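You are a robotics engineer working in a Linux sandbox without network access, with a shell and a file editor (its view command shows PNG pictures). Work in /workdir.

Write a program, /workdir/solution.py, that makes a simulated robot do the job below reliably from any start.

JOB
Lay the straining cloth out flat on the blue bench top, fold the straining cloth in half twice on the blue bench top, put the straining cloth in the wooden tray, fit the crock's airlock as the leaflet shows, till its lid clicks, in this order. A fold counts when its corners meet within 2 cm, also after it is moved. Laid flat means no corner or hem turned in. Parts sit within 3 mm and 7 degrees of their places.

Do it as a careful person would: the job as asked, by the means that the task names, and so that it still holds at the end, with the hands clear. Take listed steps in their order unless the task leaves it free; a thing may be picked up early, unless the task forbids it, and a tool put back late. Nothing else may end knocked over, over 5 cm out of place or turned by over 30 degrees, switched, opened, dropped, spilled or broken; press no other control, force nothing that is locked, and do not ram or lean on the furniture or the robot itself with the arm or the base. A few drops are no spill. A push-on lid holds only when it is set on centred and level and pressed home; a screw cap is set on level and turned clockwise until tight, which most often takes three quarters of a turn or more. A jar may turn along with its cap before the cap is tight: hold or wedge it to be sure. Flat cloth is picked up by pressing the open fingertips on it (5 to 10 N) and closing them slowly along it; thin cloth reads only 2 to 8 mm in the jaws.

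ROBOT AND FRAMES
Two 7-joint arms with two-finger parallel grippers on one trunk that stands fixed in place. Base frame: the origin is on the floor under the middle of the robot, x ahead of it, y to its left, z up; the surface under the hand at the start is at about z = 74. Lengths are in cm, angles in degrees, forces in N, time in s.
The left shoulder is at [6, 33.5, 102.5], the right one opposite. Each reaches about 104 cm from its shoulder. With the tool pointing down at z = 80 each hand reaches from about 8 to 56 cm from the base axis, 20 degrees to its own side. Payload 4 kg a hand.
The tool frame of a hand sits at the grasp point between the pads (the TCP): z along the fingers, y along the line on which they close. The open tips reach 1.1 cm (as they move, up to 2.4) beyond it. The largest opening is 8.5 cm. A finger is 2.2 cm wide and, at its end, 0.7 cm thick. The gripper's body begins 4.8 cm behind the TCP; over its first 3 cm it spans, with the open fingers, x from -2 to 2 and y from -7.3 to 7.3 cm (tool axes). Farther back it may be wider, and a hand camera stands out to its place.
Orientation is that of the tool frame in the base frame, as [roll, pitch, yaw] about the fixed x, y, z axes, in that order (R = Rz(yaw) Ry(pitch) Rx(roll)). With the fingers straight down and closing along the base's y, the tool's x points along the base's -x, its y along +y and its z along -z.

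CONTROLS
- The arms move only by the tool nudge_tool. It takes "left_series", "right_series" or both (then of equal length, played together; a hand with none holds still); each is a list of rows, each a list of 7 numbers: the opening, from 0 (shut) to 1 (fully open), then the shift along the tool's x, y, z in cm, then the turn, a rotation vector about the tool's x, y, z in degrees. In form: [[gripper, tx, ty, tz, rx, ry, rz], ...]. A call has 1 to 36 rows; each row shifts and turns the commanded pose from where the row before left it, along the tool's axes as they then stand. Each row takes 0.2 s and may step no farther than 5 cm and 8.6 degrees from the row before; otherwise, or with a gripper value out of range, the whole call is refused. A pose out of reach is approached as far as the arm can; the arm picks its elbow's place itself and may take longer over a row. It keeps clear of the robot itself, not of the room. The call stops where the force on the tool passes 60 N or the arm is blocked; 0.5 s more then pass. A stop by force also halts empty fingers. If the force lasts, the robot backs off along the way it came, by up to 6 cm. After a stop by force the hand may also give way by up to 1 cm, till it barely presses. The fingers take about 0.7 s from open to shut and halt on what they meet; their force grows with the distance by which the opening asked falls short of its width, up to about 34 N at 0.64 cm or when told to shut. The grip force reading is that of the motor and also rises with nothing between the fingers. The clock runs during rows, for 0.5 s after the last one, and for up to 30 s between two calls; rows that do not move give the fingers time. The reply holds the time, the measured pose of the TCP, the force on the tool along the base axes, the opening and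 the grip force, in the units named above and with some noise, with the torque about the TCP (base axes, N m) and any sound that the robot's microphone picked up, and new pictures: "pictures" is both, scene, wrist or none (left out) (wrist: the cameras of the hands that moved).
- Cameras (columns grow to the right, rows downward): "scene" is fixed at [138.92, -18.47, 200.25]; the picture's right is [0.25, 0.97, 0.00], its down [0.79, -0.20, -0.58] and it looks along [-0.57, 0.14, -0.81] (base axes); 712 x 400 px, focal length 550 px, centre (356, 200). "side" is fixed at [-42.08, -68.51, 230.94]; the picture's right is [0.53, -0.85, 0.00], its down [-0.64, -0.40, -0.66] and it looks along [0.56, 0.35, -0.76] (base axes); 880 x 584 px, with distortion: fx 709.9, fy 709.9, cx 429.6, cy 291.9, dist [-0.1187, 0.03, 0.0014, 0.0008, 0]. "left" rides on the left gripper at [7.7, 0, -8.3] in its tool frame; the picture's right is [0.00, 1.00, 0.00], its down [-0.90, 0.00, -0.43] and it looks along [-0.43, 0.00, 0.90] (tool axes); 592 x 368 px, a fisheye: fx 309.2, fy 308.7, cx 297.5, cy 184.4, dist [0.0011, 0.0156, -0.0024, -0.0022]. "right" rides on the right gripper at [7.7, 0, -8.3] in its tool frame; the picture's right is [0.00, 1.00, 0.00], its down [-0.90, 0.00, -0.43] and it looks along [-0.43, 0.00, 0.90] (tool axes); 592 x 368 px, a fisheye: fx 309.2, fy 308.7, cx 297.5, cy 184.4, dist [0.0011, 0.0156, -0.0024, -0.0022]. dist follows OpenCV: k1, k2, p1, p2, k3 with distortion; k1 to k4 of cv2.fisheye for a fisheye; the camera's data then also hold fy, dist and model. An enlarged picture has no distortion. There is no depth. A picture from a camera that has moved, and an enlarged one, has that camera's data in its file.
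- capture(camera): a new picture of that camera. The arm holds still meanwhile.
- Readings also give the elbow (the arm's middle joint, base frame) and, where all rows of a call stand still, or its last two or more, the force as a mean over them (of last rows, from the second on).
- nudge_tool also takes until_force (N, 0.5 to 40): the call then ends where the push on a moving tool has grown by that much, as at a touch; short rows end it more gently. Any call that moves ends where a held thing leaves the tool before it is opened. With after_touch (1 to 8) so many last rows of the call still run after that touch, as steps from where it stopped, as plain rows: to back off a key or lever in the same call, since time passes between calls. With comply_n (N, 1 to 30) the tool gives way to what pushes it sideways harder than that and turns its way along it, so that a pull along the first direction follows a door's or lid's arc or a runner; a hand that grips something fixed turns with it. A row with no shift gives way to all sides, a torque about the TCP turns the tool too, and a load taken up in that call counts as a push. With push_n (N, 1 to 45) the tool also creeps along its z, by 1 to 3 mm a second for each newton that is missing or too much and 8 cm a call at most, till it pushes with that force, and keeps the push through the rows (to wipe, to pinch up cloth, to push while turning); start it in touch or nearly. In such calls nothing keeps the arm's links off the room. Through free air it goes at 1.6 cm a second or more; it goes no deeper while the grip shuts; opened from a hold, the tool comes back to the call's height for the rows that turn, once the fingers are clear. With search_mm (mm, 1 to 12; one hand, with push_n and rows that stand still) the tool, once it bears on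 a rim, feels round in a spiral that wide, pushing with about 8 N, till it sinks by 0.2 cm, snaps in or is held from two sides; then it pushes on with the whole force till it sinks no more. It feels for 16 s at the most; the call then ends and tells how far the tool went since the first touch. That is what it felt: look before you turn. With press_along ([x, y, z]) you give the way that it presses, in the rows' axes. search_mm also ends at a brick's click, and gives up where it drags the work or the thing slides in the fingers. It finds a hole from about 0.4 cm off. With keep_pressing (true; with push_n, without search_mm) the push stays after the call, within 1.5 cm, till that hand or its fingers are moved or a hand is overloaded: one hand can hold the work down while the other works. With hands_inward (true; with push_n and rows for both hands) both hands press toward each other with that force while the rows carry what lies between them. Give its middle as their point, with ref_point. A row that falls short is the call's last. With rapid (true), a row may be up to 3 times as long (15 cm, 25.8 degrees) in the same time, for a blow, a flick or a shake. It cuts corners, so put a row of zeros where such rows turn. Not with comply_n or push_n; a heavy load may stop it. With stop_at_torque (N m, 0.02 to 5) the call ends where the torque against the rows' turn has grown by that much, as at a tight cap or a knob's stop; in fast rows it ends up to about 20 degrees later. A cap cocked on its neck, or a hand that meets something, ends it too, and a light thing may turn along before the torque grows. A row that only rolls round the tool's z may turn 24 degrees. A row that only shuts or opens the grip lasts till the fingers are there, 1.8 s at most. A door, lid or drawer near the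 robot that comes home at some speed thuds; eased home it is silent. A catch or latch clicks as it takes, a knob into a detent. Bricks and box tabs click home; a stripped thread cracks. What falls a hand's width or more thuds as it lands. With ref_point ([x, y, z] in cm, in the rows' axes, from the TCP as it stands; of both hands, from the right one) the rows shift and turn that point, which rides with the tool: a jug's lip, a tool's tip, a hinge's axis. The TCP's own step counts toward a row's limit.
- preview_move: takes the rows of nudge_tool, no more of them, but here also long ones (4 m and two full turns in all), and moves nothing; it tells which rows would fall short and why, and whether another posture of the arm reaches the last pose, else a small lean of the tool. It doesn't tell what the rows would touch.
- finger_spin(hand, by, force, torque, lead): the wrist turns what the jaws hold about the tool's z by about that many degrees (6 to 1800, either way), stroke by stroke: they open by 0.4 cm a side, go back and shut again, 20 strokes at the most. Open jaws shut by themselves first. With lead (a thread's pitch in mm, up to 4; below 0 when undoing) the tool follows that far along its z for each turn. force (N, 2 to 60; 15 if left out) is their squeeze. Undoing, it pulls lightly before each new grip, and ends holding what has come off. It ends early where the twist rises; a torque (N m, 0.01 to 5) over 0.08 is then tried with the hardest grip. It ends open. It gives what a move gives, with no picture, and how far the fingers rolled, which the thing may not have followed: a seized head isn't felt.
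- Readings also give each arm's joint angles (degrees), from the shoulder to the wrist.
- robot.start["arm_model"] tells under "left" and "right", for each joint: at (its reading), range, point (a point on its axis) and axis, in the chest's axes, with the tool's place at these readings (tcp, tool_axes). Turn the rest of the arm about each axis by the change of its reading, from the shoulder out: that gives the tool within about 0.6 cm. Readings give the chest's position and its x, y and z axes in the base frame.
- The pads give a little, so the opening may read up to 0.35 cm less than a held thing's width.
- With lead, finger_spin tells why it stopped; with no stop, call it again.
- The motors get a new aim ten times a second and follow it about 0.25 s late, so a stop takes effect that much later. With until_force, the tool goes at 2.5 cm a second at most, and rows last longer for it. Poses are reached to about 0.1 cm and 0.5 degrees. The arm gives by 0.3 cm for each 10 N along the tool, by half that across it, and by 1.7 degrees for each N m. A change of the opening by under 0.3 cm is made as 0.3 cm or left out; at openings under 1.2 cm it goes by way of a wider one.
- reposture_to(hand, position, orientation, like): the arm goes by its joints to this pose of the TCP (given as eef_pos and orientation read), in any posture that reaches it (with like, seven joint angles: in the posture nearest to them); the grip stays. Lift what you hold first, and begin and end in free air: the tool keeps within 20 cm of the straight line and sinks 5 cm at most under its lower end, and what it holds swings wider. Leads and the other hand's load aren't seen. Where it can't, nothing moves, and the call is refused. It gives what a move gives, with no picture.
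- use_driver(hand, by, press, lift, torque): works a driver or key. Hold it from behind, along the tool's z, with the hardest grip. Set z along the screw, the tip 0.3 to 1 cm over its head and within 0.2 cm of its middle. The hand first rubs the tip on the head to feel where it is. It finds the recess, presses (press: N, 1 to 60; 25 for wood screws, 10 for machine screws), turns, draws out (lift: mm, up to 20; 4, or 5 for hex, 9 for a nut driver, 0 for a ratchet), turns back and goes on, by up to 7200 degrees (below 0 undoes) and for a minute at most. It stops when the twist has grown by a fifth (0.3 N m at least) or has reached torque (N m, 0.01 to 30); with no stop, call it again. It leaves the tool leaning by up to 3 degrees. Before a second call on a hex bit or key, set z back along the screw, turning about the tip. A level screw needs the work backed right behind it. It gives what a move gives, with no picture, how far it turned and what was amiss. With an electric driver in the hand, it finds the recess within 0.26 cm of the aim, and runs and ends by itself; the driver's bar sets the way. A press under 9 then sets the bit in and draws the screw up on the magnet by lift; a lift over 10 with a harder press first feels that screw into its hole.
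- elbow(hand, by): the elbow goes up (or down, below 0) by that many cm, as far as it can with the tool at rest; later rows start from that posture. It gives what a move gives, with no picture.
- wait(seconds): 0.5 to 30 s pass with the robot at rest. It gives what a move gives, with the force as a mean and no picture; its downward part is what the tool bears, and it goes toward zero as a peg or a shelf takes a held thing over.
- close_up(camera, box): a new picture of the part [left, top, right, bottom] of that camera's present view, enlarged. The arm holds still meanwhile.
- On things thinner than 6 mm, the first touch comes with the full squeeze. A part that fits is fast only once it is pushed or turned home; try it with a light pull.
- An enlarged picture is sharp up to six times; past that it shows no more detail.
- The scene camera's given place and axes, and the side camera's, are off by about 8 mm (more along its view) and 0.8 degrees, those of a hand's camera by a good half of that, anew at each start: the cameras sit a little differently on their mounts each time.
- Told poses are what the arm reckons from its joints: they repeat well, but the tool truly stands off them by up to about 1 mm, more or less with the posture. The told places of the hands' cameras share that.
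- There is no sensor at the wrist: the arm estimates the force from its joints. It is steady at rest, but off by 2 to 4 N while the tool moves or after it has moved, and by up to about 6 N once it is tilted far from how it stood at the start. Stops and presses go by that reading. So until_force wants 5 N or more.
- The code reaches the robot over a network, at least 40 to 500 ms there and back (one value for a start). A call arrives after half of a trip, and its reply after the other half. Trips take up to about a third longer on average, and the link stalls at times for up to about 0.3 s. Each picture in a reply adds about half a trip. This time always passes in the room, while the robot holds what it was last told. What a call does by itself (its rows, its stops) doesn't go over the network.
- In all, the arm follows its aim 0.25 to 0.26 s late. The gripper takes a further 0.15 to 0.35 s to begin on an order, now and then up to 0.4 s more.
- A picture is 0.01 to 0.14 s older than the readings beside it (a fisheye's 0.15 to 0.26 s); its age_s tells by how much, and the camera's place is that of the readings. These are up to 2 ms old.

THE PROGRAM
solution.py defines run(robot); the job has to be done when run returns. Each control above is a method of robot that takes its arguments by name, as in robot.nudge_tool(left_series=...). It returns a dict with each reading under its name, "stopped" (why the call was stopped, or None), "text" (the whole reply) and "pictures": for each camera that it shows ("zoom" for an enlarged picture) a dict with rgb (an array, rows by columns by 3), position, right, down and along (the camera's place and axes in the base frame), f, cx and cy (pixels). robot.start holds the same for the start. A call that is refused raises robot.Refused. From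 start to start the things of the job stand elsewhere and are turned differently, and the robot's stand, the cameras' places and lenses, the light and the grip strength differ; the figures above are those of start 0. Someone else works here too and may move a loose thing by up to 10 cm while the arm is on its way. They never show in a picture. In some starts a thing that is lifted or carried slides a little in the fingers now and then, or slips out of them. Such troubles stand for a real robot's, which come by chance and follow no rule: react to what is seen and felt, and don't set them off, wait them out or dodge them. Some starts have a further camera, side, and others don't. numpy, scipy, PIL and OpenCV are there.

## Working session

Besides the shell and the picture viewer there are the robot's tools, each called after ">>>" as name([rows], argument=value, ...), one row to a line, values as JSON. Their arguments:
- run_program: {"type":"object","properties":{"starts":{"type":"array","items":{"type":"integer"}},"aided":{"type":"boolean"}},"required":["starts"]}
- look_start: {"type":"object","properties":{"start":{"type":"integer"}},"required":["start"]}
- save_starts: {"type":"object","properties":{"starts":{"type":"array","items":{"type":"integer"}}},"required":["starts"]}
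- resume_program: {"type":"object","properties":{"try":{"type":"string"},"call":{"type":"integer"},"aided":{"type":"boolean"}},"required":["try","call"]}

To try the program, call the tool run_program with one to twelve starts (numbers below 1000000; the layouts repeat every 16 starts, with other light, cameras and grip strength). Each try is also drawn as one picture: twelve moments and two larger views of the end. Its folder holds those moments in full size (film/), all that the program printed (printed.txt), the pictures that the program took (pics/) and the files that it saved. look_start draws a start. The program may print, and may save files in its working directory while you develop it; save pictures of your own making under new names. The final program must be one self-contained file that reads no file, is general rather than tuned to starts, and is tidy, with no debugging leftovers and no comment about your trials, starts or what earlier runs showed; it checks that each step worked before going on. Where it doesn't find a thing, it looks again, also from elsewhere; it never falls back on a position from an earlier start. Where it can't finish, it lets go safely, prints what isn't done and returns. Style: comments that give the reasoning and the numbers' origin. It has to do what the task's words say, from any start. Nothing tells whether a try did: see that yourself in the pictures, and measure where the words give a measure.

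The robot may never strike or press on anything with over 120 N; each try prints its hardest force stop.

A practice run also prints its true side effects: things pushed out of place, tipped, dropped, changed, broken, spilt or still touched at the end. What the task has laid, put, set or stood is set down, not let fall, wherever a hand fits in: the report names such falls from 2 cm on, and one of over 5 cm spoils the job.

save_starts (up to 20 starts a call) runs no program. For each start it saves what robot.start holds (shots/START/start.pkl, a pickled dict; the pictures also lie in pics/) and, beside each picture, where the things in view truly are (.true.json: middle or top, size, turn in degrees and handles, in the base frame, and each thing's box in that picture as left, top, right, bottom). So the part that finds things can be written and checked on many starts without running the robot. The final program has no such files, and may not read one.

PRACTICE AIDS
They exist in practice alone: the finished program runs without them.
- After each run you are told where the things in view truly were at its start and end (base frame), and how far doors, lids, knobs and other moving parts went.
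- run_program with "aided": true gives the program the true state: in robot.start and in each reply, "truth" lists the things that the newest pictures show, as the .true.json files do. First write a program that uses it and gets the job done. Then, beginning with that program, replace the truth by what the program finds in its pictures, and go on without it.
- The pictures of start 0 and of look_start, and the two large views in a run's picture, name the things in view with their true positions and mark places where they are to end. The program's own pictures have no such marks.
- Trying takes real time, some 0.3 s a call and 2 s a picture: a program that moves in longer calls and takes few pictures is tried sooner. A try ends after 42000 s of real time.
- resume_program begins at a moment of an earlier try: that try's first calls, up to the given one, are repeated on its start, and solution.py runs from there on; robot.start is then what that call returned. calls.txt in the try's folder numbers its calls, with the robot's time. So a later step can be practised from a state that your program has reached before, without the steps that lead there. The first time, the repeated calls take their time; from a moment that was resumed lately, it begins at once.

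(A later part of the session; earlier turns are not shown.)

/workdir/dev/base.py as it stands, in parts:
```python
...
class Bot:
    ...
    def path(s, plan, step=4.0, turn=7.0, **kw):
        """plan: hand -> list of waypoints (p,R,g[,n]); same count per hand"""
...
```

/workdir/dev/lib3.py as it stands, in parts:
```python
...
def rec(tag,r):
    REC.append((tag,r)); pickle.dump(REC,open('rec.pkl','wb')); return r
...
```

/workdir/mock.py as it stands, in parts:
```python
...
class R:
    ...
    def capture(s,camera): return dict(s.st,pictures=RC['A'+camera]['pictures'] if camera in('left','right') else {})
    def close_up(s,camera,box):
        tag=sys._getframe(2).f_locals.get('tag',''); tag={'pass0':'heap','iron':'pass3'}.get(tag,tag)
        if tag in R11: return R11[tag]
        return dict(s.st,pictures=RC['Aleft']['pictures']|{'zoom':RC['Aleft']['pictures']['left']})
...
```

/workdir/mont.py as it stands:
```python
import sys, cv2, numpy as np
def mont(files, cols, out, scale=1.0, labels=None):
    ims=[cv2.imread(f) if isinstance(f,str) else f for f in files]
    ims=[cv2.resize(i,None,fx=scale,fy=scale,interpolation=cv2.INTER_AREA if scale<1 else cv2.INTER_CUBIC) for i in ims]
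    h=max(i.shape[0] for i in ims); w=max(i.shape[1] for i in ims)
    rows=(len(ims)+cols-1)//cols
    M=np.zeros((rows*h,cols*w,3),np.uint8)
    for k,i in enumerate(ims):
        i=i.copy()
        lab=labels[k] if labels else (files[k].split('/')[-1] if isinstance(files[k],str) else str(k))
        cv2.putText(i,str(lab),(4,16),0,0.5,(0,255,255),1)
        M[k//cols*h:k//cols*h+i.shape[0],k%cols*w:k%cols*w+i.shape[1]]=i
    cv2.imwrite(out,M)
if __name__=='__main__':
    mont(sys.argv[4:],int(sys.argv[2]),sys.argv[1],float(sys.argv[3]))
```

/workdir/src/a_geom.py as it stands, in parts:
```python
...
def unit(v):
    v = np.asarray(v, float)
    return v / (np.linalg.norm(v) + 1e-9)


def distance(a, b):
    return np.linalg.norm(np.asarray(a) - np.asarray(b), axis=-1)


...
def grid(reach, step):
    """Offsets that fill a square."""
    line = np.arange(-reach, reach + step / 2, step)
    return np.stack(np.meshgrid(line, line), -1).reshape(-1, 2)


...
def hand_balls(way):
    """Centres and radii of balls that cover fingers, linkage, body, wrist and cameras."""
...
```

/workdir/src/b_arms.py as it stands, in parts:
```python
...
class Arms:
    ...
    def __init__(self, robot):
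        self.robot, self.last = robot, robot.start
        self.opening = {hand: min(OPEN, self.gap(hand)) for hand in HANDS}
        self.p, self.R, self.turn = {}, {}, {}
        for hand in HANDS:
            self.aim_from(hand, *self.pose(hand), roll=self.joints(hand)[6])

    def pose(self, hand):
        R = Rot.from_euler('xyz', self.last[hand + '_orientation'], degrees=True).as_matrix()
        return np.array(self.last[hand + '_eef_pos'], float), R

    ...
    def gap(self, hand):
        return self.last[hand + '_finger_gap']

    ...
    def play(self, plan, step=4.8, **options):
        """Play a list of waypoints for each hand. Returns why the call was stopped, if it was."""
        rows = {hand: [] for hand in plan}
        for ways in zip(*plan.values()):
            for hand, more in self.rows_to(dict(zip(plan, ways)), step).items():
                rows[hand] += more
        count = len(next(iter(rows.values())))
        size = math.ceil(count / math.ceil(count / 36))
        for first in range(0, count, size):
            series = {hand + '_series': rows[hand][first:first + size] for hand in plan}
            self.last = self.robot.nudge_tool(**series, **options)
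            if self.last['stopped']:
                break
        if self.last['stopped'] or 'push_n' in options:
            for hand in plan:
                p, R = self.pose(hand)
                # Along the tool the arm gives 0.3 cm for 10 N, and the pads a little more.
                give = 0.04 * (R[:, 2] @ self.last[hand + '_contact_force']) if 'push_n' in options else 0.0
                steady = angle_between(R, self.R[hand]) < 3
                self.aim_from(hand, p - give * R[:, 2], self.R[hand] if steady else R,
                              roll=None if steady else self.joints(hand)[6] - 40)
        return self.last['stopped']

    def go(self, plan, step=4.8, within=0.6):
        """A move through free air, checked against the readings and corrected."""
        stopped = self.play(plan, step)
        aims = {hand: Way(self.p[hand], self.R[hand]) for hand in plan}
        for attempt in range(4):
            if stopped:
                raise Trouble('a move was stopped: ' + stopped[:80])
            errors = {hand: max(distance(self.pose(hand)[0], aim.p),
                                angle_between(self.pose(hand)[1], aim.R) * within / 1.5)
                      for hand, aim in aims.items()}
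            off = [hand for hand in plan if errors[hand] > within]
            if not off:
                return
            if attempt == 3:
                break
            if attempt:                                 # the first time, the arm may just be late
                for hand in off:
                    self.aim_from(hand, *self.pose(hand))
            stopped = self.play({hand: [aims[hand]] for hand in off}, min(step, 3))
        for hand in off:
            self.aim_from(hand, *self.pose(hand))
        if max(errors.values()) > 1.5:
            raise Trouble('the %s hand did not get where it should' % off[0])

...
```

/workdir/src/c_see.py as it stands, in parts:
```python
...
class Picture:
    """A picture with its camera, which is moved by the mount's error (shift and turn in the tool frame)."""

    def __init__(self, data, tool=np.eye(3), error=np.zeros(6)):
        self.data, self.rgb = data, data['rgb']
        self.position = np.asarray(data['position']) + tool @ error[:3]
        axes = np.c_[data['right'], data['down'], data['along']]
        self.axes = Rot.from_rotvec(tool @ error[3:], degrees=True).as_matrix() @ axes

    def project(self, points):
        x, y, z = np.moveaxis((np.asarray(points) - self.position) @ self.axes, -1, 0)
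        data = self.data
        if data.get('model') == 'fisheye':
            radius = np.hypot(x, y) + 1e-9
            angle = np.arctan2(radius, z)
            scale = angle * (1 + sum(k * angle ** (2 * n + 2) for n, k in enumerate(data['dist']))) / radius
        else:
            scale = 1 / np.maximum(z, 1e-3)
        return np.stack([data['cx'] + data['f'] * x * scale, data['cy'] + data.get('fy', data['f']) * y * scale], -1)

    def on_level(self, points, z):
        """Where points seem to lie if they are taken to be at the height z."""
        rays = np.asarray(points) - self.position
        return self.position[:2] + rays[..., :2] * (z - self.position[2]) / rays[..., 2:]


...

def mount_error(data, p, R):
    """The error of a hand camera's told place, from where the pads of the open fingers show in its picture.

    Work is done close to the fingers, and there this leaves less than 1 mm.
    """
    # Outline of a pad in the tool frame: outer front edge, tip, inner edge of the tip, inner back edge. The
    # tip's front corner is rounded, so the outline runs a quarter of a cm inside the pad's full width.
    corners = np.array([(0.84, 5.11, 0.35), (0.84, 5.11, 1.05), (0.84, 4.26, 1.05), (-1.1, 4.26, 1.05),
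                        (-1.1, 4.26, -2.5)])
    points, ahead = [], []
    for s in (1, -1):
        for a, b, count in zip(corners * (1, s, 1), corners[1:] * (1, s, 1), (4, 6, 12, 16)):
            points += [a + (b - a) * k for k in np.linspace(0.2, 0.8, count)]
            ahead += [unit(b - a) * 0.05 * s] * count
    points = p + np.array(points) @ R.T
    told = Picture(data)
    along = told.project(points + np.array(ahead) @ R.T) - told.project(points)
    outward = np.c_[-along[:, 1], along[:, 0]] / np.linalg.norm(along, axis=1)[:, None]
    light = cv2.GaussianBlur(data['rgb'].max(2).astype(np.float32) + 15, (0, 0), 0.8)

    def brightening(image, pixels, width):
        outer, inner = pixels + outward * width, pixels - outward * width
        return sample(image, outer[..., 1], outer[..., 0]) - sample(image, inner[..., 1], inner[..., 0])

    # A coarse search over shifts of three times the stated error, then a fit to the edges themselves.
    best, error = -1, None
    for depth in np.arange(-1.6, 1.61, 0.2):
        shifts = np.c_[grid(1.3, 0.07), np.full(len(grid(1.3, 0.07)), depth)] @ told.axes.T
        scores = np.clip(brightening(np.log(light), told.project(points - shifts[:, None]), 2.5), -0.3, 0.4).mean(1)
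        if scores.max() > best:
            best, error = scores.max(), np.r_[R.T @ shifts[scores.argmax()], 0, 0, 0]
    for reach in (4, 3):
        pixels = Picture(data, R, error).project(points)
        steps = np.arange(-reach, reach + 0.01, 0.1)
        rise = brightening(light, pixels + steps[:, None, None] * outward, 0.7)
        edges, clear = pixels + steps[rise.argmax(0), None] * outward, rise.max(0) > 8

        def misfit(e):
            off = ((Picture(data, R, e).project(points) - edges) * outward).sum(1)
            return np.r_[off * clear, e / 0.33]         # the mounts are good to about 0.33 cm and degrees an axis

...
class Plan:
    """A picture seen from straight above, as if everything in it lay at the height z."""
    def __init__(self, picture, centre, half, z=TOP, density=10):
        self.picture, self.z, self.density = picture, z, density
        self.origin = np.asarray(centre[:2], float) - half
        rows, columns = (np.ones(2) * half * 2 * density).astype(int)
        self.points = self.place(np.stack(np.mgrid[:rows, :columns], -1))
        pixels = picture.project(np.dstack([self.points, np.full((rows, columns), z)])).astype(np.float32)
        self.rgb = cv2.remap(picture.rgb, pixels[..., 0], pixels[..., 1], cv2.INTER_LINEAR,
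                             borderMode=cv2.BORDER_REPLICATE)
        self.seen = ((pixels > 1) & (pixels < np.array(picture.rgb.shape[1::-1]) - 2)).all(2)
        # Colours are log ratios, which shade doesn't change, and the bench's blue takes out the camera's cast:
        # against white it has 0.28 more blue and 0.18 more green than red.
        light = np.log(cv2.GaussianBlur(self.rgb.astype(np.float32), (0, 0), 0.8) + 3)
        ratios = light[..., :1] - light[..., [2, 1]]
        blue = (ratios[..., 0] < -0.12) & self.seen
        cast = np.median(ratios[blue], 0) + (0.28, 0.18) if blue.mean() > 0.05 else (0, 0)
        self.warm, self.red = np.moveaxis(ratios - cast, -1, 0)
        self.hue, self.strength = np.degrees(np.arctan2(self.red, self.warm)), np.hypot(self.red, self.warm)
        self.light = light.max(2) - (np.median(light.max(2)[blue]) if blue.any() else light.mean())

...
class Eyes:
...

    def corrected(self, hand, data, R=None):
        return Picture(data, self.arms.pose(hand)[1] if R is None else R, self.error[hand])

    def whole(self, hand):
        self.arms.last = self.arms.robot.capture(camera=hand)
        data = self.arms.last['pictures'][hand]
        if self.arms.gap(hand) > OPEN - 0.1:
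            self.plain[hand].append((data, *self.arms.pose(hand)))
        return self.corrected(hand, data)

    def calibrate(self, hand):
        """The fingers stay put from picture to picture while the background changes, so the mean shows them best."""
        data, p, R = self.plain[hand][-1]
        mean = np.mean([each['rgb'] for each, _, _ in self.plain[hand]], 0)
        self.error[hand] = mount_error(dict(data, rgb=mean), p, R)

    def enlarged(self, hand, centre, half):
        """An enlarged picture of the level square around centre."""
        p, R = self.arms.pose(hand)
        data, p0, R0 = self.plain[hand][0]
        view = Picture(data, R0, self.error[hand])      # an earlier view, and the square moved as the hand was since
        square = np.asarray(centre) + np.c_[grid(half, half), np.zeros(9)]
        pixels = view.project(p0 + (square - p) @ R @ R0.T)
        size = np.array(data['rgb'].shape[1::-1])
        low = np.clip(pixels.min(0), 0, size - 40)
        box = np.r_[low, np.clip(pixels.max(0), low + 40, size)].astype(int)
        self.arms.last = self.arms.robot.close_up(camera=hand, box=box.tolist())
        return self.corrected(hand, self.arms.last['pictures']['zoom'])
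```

View /workdir/start0/pics/000_side.png

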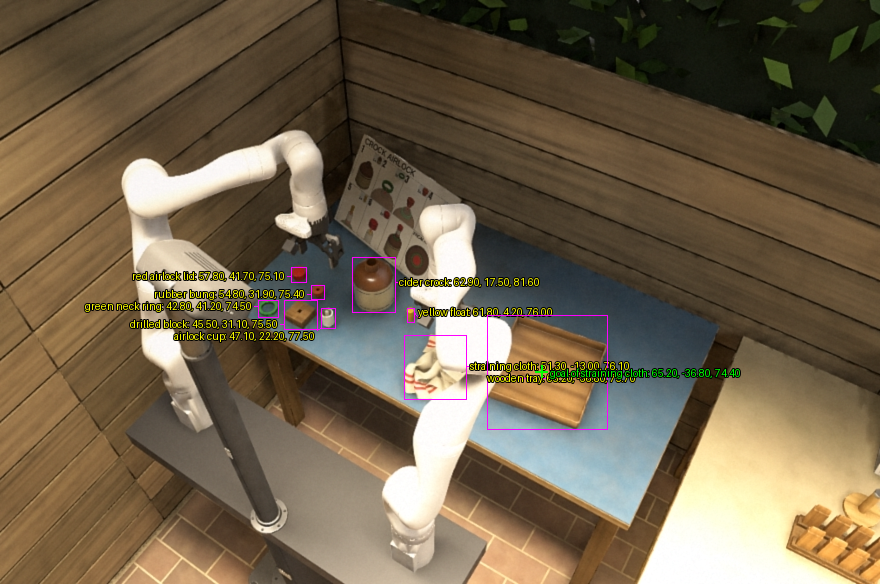

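```bash
cd /workdir; cat > /tmp/l.py <<'E'
import pickle,glob
for f in sorted(glob.glob('runs/01[12]_*/rec.pkl')):
    R=pickle.load(open(f,'rb')); print(f,[t for t,_ in R])
R=pickle.load(open('runs/012_start0/rec.pkl','rb'))
for t,r in R[:1]+R[10:11]:
    print(t,r.keys()); 
    for x in r['truth']: print(x)
E
python3 /tmp/l.py; ls shots/0 shots/0/pics
```

```text
runs/011_start0/rec.pkl ['Aleft', 'Aright', 'heap', 'over', 'pass1', 'pass2', 'pass3']
runs/011_start1/rec.pkl ['Aleft', 'Aright', 'heap', 'pass1', 'pass2', 'fold1', 'fix1', 'fold2']
runs/011_start10/rec.pkl ['Aleft', 'Aright', 'heap', 'over', 'pass1', 'pass2', 'pass3', 'fold1']
runs/011_start11/rec.pkl ['Aleft', 'Aright', 'heap', 'pass1', 'pass2', 'over', 'pass3', 'fold1']
runs/011_start14/rec.pkl ['Aleft', 'Aright', 'heap', 'over', 'pass1', 'fold1', 'fix1', 'fold2']
runs/011_start2/rec.pkl ['Aleft', 'Aright', 'heap', 'over', 'pass1', 'over', 'pass2', 'pass3']
runs/011_start3/rec.pkl ['Aleft', 'Aright', 'heap', 'pass1', 'pass2', 'over', 'pass3', 'fold1', 'fold2', 'tray']
runs/011_start4/rec.pkl ['Aleft', 'Aright', 'heap', 'over', 'pass1', 'pass2', 'pass3']
runs/011_start5/rec.pkl ['Aleft', 'Aright', 'heap', 'pass1', 'pass2', 'over', 'pass3']
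runs/011_start6/rec.pkl ['Aleft', 'Aright', 'heap', 'over', 'pass1', 'pass2', 'pass3']
runs/011_start7/rec.pkl ['Aleft', 'Aright', 'heap', 'pass1', 'pass2', 'over', 'pass3', 'fold1', 'fix1', 'fold2', 'tray']
runs/011_start8/rec.pkl ['Aleft', 'Aright', 'heap', 'over', 'pass1', 'over', 'pass2', 'pass3']
runs/012_start0/rec.pkl ['cal0left', 'cal0right', 'cal1left', 'cal1right', 'cal2left', 'cal2right', 'cal3left', 'cal3right', 'cal4left', 'cal4right', 'pass0', 'pass1', 'pass2', 'pass3', 'pass4', 'pass5', 'iron', 'fold1', 'fold2']
runs/012_start1/rec.pkl ['cal0left', 'cal0right', 'cal1left', 'cal1right', 'cal2left', 'cal2right', 'cal3left', 'cal3right', 'cal4left', 'cal4right', 'pass0', 'pass1', 'pass2', 'pass3', 'pass4', 'pass5']
runs/012_start11/rec.pkl ['cal0left', 'cal0right', 'cal1left', 'cal1right', 'cal2left', 'cal2right', 'cal3left', 'cal3right', 'cal4left', 'cal4right', 'pass0', 'pass1', 'pass2', 'pass3', 'pass4', 'pass5', 'iron', 'fold1', 'fold2']
runs/012_start13/rec.pkl ['cal0left', 'cal0right', 'cal1left', 'cal1right', 'cal2left', 'cal2right', 'cal3left', 'cal3right', 'cal4left', 'cal4right', 'parts', 'ring_bench', 'ring_held', 'ring_seat', 'ring_in', 'ring_set', 'bung_bench', 'bung_held', 'bung_seat', 'bung_in', 'bung_set', 'cup_bench', 'cup_held', 'cup_seat', 'cup_in', 'cup_set']
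runs/012_start14/rec.pkl ['cal0left', 'cal0right', 'cal1left', 'cal1right', 'cal2left', 'cal2right', 'cal3left', 'cal3right', 'cal4left', 'cal4right', 'pass0', 'pass1', 'pass2', 'pass3']
runs/012_start2/rec.pkl ['cal0left', 'cal0right', 'cal1left', 'cal1right', 'cal2left', 'cal2right', 'cal3left', 'cal3right', 'cal4left', 'cal4right', 'parts', 'ring_bench', 'ring_held', 'ring_seat', 'ring_in', 'ring_set', 'bung_bench', 'bung_held', 'bung_seat', 'bung_in', 'bung_set', 'bung_pressed', 'lying', 'cup_held', 'cup_seat', 'cup_in', 'cup_set']
runs/012_start3/rec.pkl ['cal0left', 'cal0right', 'cal1left', 'cal1right', 'cal2left', 'cal2right', 'cal3left', 'cal3right', 'cal4left', 'cal4right', 'pass0', 'pass1', 'pass2', 'pass3', 'pass4', 'pass5']
runs/012_start4/rec.pkl ['cal0left', 'cal0right', 'cal1left', 'cal1right', 'cal2left', 'cal2right', 'cal3left', 'cal3right', 'cal4left', 'cal4right', 'pass0', 'pass1', 'pass2', 'pass3', 'fold1', 'fold2']
runs/012_start5/rec.pkl ['cal0left', 'cal0right', 'cal1left', 'cal1right', 'cal2left', 'cal2right', 'cal3left', 'cal3right', 'cal4left', 'cal4right', 'pass0', 'pass1', 'pass2', 'pass3', 'pass4', 'pass5']
runs/012_start7/rec.pkl ['cal0left', 'cal0right', 'cal1left', 'cal1right', 'cal2left', 'cal2right', 'cal3left', 'cal3right', 'cal4left', 'cal4right', 'parts', 'ring_bench', 'ring_held', 'ring_seat', 'ring_in', 'ring_set']
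runs/012_start8/rec.pkl ['cal0left', 'cal0right', 'cal1left', 'cal1right', 'cal2left', 'cal2right', 'cal3left', 'cal3right', 'cal4left', 'cal4right', 'pass0', 'pass1', 'pass2', 'pass3', 'pass4']
runs/012_start9/rec.pkl ['cal0left', 'cal0right', 'cal1left', 'cal1right', 'cal2left', 'cal2right', 'cal3left', 'cal3right', 'cal4left', 'cal4right', 'parts', 'ring_bench', 'ring_held', 'ring_seat', 'ring_in', 'ring_set', 'bung_bench', 'bung_held', 'bung_seat', 'bung_in', 'bung_set', 'bung_pressed', 'cup_bench', 'cup_held', 'cup_seat', 'cup_in', 'cup_set', 'cup_pressed', 'float_bench', 'float_held', 'float_seat', 'float_in', 'float_set', 'lid_bench', 'lid_held', 'lid_seat', 'lid_in', 'lid_set', 'lid_pressed']
cal0left dict_keys(['stopped', 'text', 'taken', 'truth', 'pictures'])
{'name': 'straining cloth', 'centre': [51.3, -13.0, 76.1], 'corners': [[40.0, -9.0, 74.8], [50.7, -24.7, 74.1], [55.4, -24.0, 75.1], [59.3, -3.7, 74.1]], 'top_z': 80.2, 'own_corners': [[45.2, -5.8, 74.1], [41.4, -16.4, 74.7], [50.7, -24.7, 74.1], [53.1, -5.4, 75.2]], 'lies_open': 0.23}
{'name': 'blue bench top', 'top': [72.0, -9.9, 74.0], 'size': [124.0, 68.0], 'yaw': -90.0}
{'name': 'wooden tray', 'top': [65.2, -36.8, 74.4], 'size': [24.4, 25.4], 'yaw': -82.0}
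{'name': 'cider crock', 'centre': [62.9, 17.5, 81.6], 'size': [11.5, 11.5, 15.2], 'yaw': -142.0, 'tilt': 0, 'foot_top_z': [74.0, 89.2]}
{'name': 'green neck ring', 'centre': [42.8, 41.2, 74.5], 'size': [5.5, 5.5, 1.1], 'yaw': -165.0, 'tilt': 0, 'foot_top_z': [74.0, 75.1]}
{'name': 'rubber bung', 'centre': [54.8, 31.9, 75.4], 'size': [3.5, 3.5, 2.8], 'yaw': 72.0, 'tilt': 0, 'foot_top_z': [74.0, 76.8]}
{'name': 'airlock cup', 'centre': [47.1, 22.2, 77.5], 'size': [3.4, 3.4, 7.0], 'yaw': 139.0, 'tilt': 0, 'foot_top_z': [74.0, 81.0]}
{'name': 'yellow float', 'centre': [61.8, 4.2, 76.0], 'size': [1.8, 1.8, 4.0], 'yaw': -25.0, 'tilt': 0, 'foot_top_z': [74.0, 78.0]}
{'name': 'red airlock lid', 'centre': [57.8, 41.7, 75.1], 'size': [4.1, 4.1, 2.2], 'yaw': 44.0, 'tilt': 0, 'foot_top_z': [74.0, 76.2]}
{'name': 'drilled block', 'centre': [45.5, 31.1, 75.5], 'size': [6.4, 6.4, 3.0], 'yaw': -90.0, 'tilt': 0, 'foot_top_z': [74.0, 77.0]}
{'name': 'wooden tray', 'centre': [65.2, -36.8, 75.7], 'size': [26.0, 27.0, 3.5], 'yaw': -82.0, 'tilt': 0, 'foot_top_z': [74.0, 77.5]}
pass0 dict_keys(['stopped', 'text', '1.56 times; it has an f, cx and cy of its own', 'truth', 'pictures'])
{'name': 'straining cloth', 'centre': [51.3, -13.0, 76.1], 'corners': [[40.0, -9.0, 74.8], [50.7, -24.7, 74.1], [55.4, -24.0, 75.1], [59.3, -3.7, 74.1]], 'top_z': 80.2, 'own_corners': [[45.2, -5.8, 74.1], [41.4, -16.4, 74.7], [50.7, -24.7, 74.1], [53.1, -5.4, 75.2]], 'lies_open': 0.23}
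{'name': 'blue bench top', 'top': [72.0, -9.9, 74.0], 'size': [124.0, 68.0], 'yaw': -90.0}
{'name': 'wooden tray', 'top': [65.4, -54.7, 74.4], 'size': [24.4, 25.4], 'yaw': -89.0}
{'name': 'cider crock', 'centre': [62.9, 17.5, 81.6], 'size': [11.5, 11.5, 15.2], 'yaw': -142.0, 'tilt': 0, 'foot_top_z': [74.0, 89.2]}
{'name': 'green neck ring', 'centre': [42.8, 41.2, 74.5], 'size': [5.5, 5.5, 1.1], 'yaw': -165.0, 'tilt': 0, 'foot_top_z': [74.0, 75.1]}
{'name': 'rubber bung', 'centre': [54.8, 31.9, 75.4], 'size': [3.5, 3.5, 2.8], 'yaw': 72.0, 'tilt': 0, 'foot_top_z': [74.0, 76.8]}
{'name': 'airlock cup', 'centre': [47.1, 22.2, 77.5], 'size': [3.4, 3.4, 7.0], 'yaw': 139.0, 'tilt': 0, 'foot_top_z': [74.0, 81.0]}
{'name': 'yellow float', 'centre': [61.8, 4.2, 76.0], 'size': [1.8, 1.8, 4.0], 'yaw': -25.0, 'tilt': 0, 'foot_top_z': [74.0, 78.0]}
{'name': 'red airlock lid', 'centre': [57.8, 41.7, 75.1], 'size': [4.1, 4.1, 2.2], 'yaw': 44.0, 'tilt': 0, 'foot_top_z': [74.0, 76.2]}
{'name': 'drilled block', 'centre': [45.5, 31.1, 75.5], 'size': [6.4, 6.4, 3.0], 'yaw': -90.0, 'tilt': 0, 'foot_top_z': [74.0, 77.0]}
shots/0:
pics
start.pkl

shots/0/pics:
000_left.json
000_left.png
000_left.true.json
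000_right.json
000_right.png
000_right.true.json
000_scene.json
000_scene.png
000_scene.true.json
000_side.json
000_side.png
000_side.true.json
```

```bash
cd /workdir; cat > /tmp/l.py <<'E'
import pickle,glob,sys
sys.path.insert(0,'.')
from mont import mont
ims=[];lab=[]
for s in (0,9):
    R=dict(pickle.load(open('runs/012_start%d/rec.pkl'%s,'rb')))
    for t,h in (('cal0left','left'),('cal1left','left'),('cal4left','left'),('cal0right','right'),('cal1right','right'),('cal4right','right')):
        ims.append(R[t]['pictures'][h]['rgb'][:,:,::-1]); lab.append('%d %s'%(s,t))
mont(ims,3,'v/a.png',0.66,lab)
import numpy as np
for s in range(16):
    D=pickle.load(open('shots/%d/start.pkl'%s,'rb'))
    import json
    T={}
    for f in glob.glob('shots/%d/pics/*.true.json'%s):
        j=json.load(open(f))
        for t in (j if isinstance(j,list) else j.get('things',j)):
            T[t['name']+('_top' if 'top' in t else '')]=t
    b=T['blue bench top_top']['top']; e=b[0]-34; yb=b[1]
    print(s,'edge',e,'yb',yb,' '.join('%s(%.0f,%.0f)'%(n.split()[-1],t['centre'][0],t['centre'][1]) for n,t in T.items() if 'centre' in t), 'trayyaw',T['wooden tray']['yaw'])
E
python3 /tmp/l.py
```

```text
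0 edge 38.0 yb -9.9 cloth(51,-13) crock(63,18) ring(43,41) bung(55,32) cup(47,22) float(62,4) lid(58,42) block(46,31) tray(65,-37) trayyaw -82.0Traceback (most recent call last):
  File "/tmp/l.py", line 20, in <module>
    print(s,'edge',e,'yb',yb,' '.join('%s(%.0f,%.0f)'%(n.split()[-1],t['centre'][0],t['centre'][1]) for n,t in T.items() if 'centre' in t), 'trayyaw',T['wooden tray']['yaw'])
                                                                                                                                                      ~^^^^^^^^^^^^^^^
KeyError: 'wooden tray'
```

View /workdir/v/a.png

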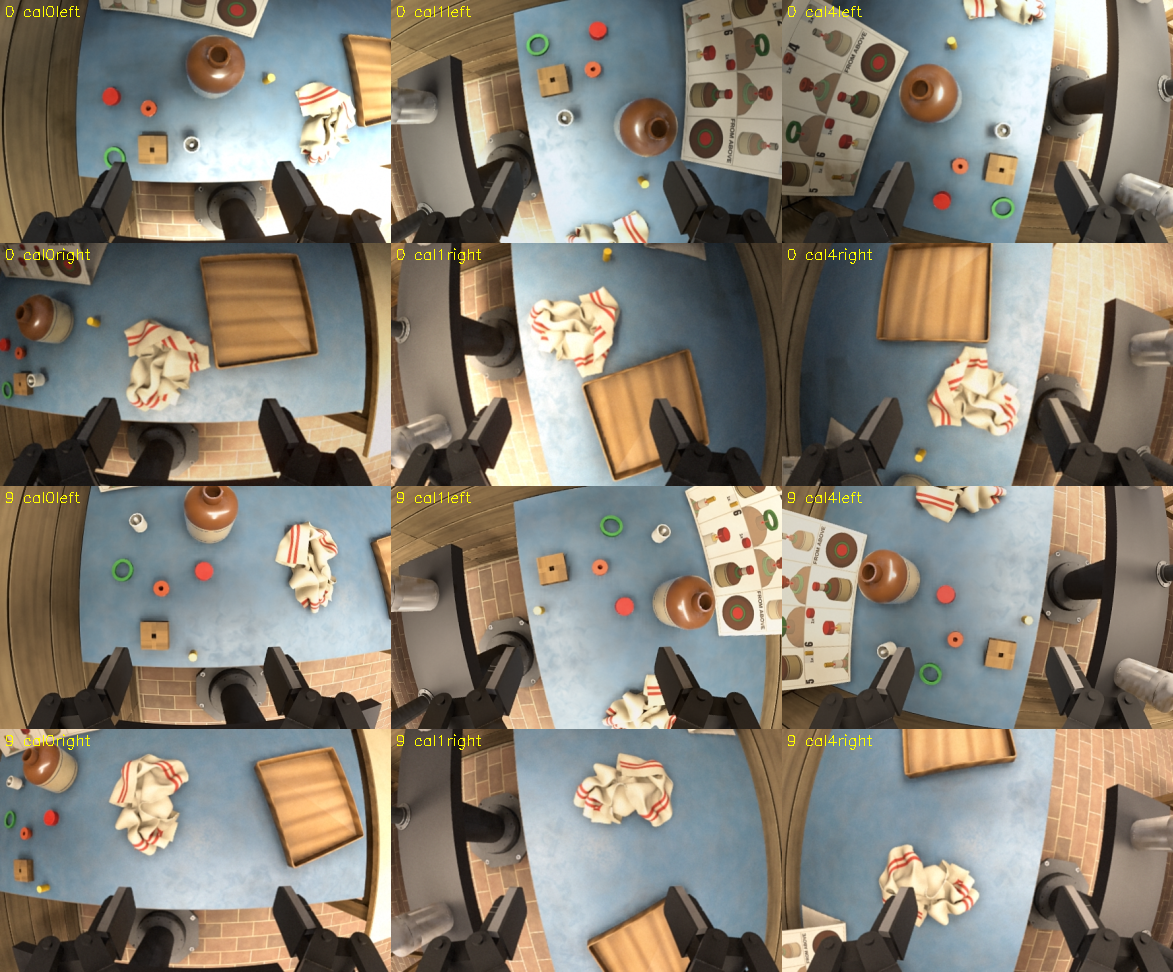

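```bash
cd /workdir; python3 - <<'E'
import re
s=open('src/c_see.py').read()
s=s.replace('''    """A picture with its camera, which is moved by the mount's error (shift and turn in the tool frame)."""

    def __init__(self, data, tool=np.eye(3), error=np.zeros(6)):
        self.data, self.rgb = data, data['rgb']
        self.position = np.asarray(data['position']) + tool @ error[:3]
        axes = np.c_[data['right'], data['down'], data['along']]
        self.axes = Rot.from_rotvec(tool @ error[3:], degrees=True).as_matrix() @ axes
''','''    """A picture taken from a hand's pose, the camera moved by its mount's error (shift and turn, tool frame)."""

    def __init__(self, data, pose, error=np.zeros(6)):
        self.data, self.rgb, self.pose = data, data['rgb'], pose
        self.position = np.asarray(data['position']) + pose.R @ error[:3]
        axes = np.c_[data['right'], data['down'], data['along']]
        self.axes = Rot.from_rotvec(pose.R @ error[3:], degrees=True).as_matrix() @ axes
''')
s=s.replace("def mount_error(data, p, R):","def mount_error(data, pose):")
s=s.replace("    points = p + np.array(points) @ R.T\n    told = Picture(data)","    R, told = pose.R, Picture(data, pose)\n    points = pose.p + np.array(points) @ R.T")
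s=s.replace("Picture(data, R, error)","Picture(data, pose, error)").replace("Picture(data, R, e)","Picture(data, pose, e)")
s=s.replace('''        pixels = picture.project(np.dstack([self.points, np.full((rows, columns), z)])).astype(np.float32)
''','''        points = np.dstack([self.points, np.full((rows, columns), z)])
        pixels = picture.project(points).astype(np.float32)
''')
s=s.replace('''.all(2)
        # Colours''','''.all(2)
        rays = (points - picture.position) / distance(points, picture.position)[..., None]
        for ball, radius in list(zip(*hand_balls(picture.pose)))[:10]:      # the hand's own fingers
            self.seen &= rays @ unit(ball - picture.position) < math.cos(radius / distance(ball, picture.position))
        # Colours''')
i=s.index('    def corrected(self')
s=s[:i]+'''    def whole(self, hand):
        data = self.arms.robot.capture(camera=hand)['pictures'][hand]
        picture = Picture(data, self.arms.pose(hand), self.error[hand])
        if picture.pose.gap > OPEN - 0.1:
            self.plain[hand].append(picture)
        return picture

    def calibrate(self, hand):
        """Returns the pictures so far, corrected. In their mean the background fades and the fingers stay."""
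        last, mean = self.plain[hand][-1], np.mean([each.rgb for each in self.plain[hand]], 0)
        self.error[hand] = mount_error(dict(last.data, rgb=mean), last.pose)
        self.plain[hand] = [Picture(each.data, each.pose, self.error[hand]) for each in self.plain[hand]]
        return self.plain[hand]

    def enlarged(self, hand, centre, half):
        """An enlarged picture of the level square around centre."""
        pose, earlier = self.arms.pose(hand), self.plain[hand][0]
        square = np.asarray(centre) + np.c_[grid(half, half), np.zeros(9)]
        pixels = earlier.project(earlier.pose.p + (square - pose.p) @ pose.R @ earlier.pose.R.T)
        size = np.array(earlier.rgb.shape[1::-1])
        low = np.clip(pixels.min(0), 0, size - 40)
        box = np.r_[low, np.clip(pixels.max(0), low + 40, size)].astype(int)
        reply = self.arms.robot.close_up(camera=hand, box=box.tolist())
        return Picture(reply['pictures']['zoom'], pose, self.error[hand])

'''
open('src/c_see.py','w').write(s)
s=open('src/b_arms.py').read()
s=s.replace("return np.array(self.last[hand + '_eef_pos'], float), R","return Way(np.array(self.last[hand + '_eef_pos'], float), R, self.gap(hand))")
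s=s.replace("*self.pose(hand)","*self.pose(hand)[:2]").replace("p, R = self.pose(hand)\n","p, R = self.pose(hand)[:2]\n").replace("self.pose(hand)[0]","self.pose(hand).p").replace("self.pose(hand)[1]","self.pose(hand).R")
open('src/b_arms.py','w').write(s)
E
cat > dv.py <<'E'
import pickle,glob,sys,os,numpy as np,cv2
sys.path.insert(0,'/workdir')
from mont import mont
for _f in sorted(glob.glob('/workdir/src/*.py')): exec(compile(open(_f).read(),_f,'exec'))
def pose_of(d,gap=8.52):
    r=np.array(d['right']);dn=np.array(d['down']);al=np.array(d['along'])
    A=np.c_[[0,1,0],[-0.903,0,-0.43],[-0.43,0,0.903]]
    R=np.c_[r,dn,al]@np.linalg.inv(A); u,_,vt=np.linalg.svd(R); R=u@vt
    return Way(np.array(d['position'])-R@CAMERA,R,gap)
def truth(rep):
    return {t['name'] + ('_top' if 'top' in t else ''): t for t in rep.get('truth',[])}
_C={}
def old(run,s):
    R=pickle.load(open('/workdir/runs/%s_start%d/rec.pkl'%(run,s),'rb')); D=dict(R); T={}
    for t,r in R[:10 if run=='012' else 2][::-1]: T.update(truth(r))
    f='/tmp/err_%s_%d.pkl'%(run,s)
    if os.path.exists(f): E=pickle.load(open(f,'rb'))
    else:
        E={}
        for h in HANDS:
            ds=[r['pictures'][h] for t,r in R if t.endswith(h) and h in r['pictures']]
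            E[h]=mount_error(dict(ds[0],rgb=np.mean([d['rgb'] for d in ds],0)),pose_of(ds[0]))
        pickle.dump(E,open(f,'wb'))
    return R,T,E
S012=[0,1,2,3,4,5,7,8,9,11,13,14]; S011=[0,1,2,3,4,5,6,7,8,10,11,14]
def show(im): return np.ascontiguousarray(im[::-1,::-1,::-1])
E
cat > /tmp/l.py <<'E'
from dv import *
ims=[];lab=[]
for s in (0,1,3,4,5,8,11,14):
    R,T,E=old('012',s)
    for t,r in R:
        if t.startswith('pass'):
            d=r['pictures']['zoom']; c=truth(r)['straining cloth']
            P=Plan(Picture(d,pose_of(d),E['right']),c['centre'],26,74.1,4)
            ims.append(show(P.rgb)); lab.append('%d %s %.2f'%(s,t,c['lies_open']))
mont(ims,8,'v/a.png',0.72,lab)
E
PYTHONPATH=. python3 /tmp/l.py
```

```text
Traceback (most recent call last):
  File "/tmp/l.py", line 1, in <module>
    from dv import *
  File "/workdir/dv.py", line 1, in <module>
    import pickle,glob,sys,os,numpy as np,cv2
ModuleNotFoundError: No module named 'cv2'
```

View /workdir/v/a.png

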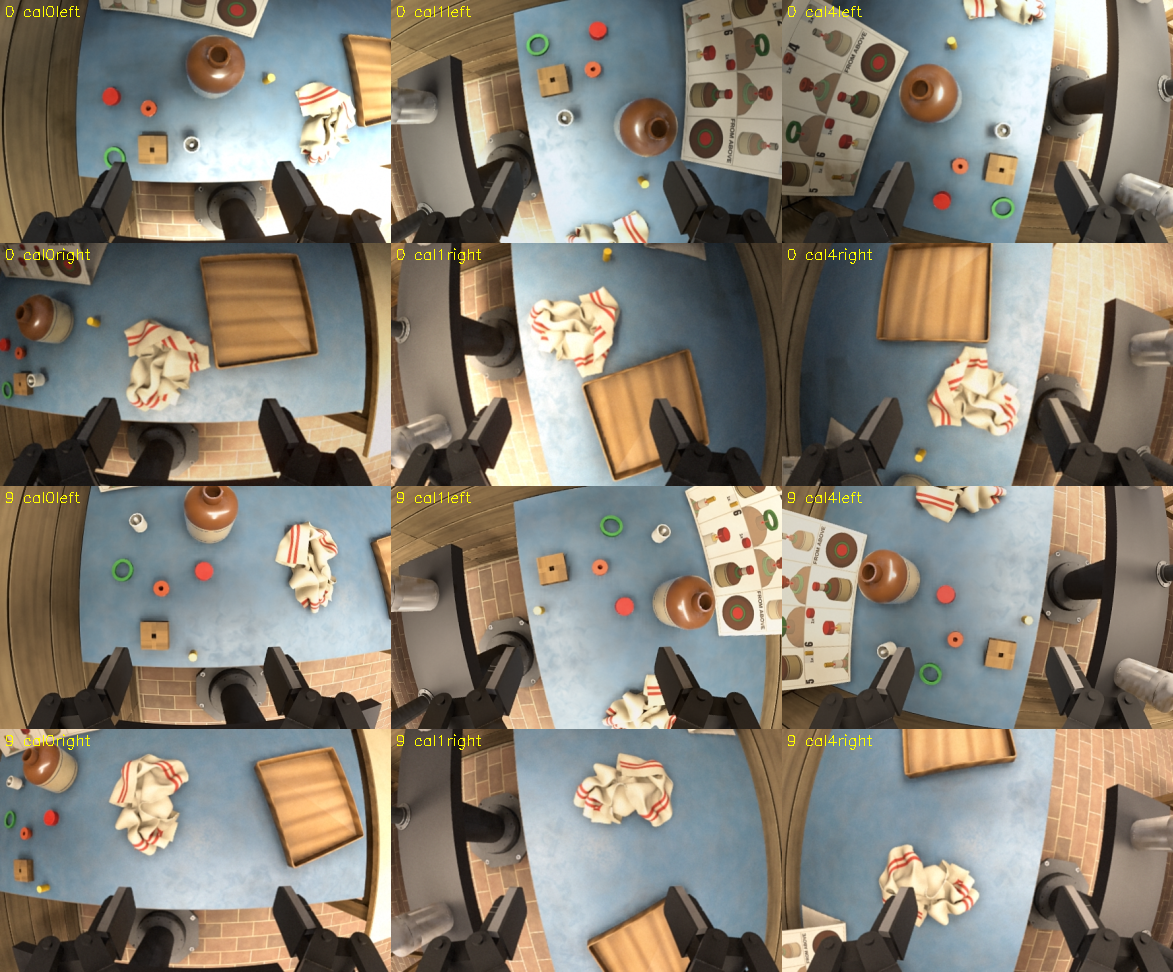

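```bash
cd /workdir; cat > r.sh <<'E'
#!/bin/bash
cd /workdir; PYTHONPATH=/workdir:$PYTHONPATH python3 "$@"
E
chmod +x r.sh; ./r.sh /tmp/l.py
```

```text
(no output)
```

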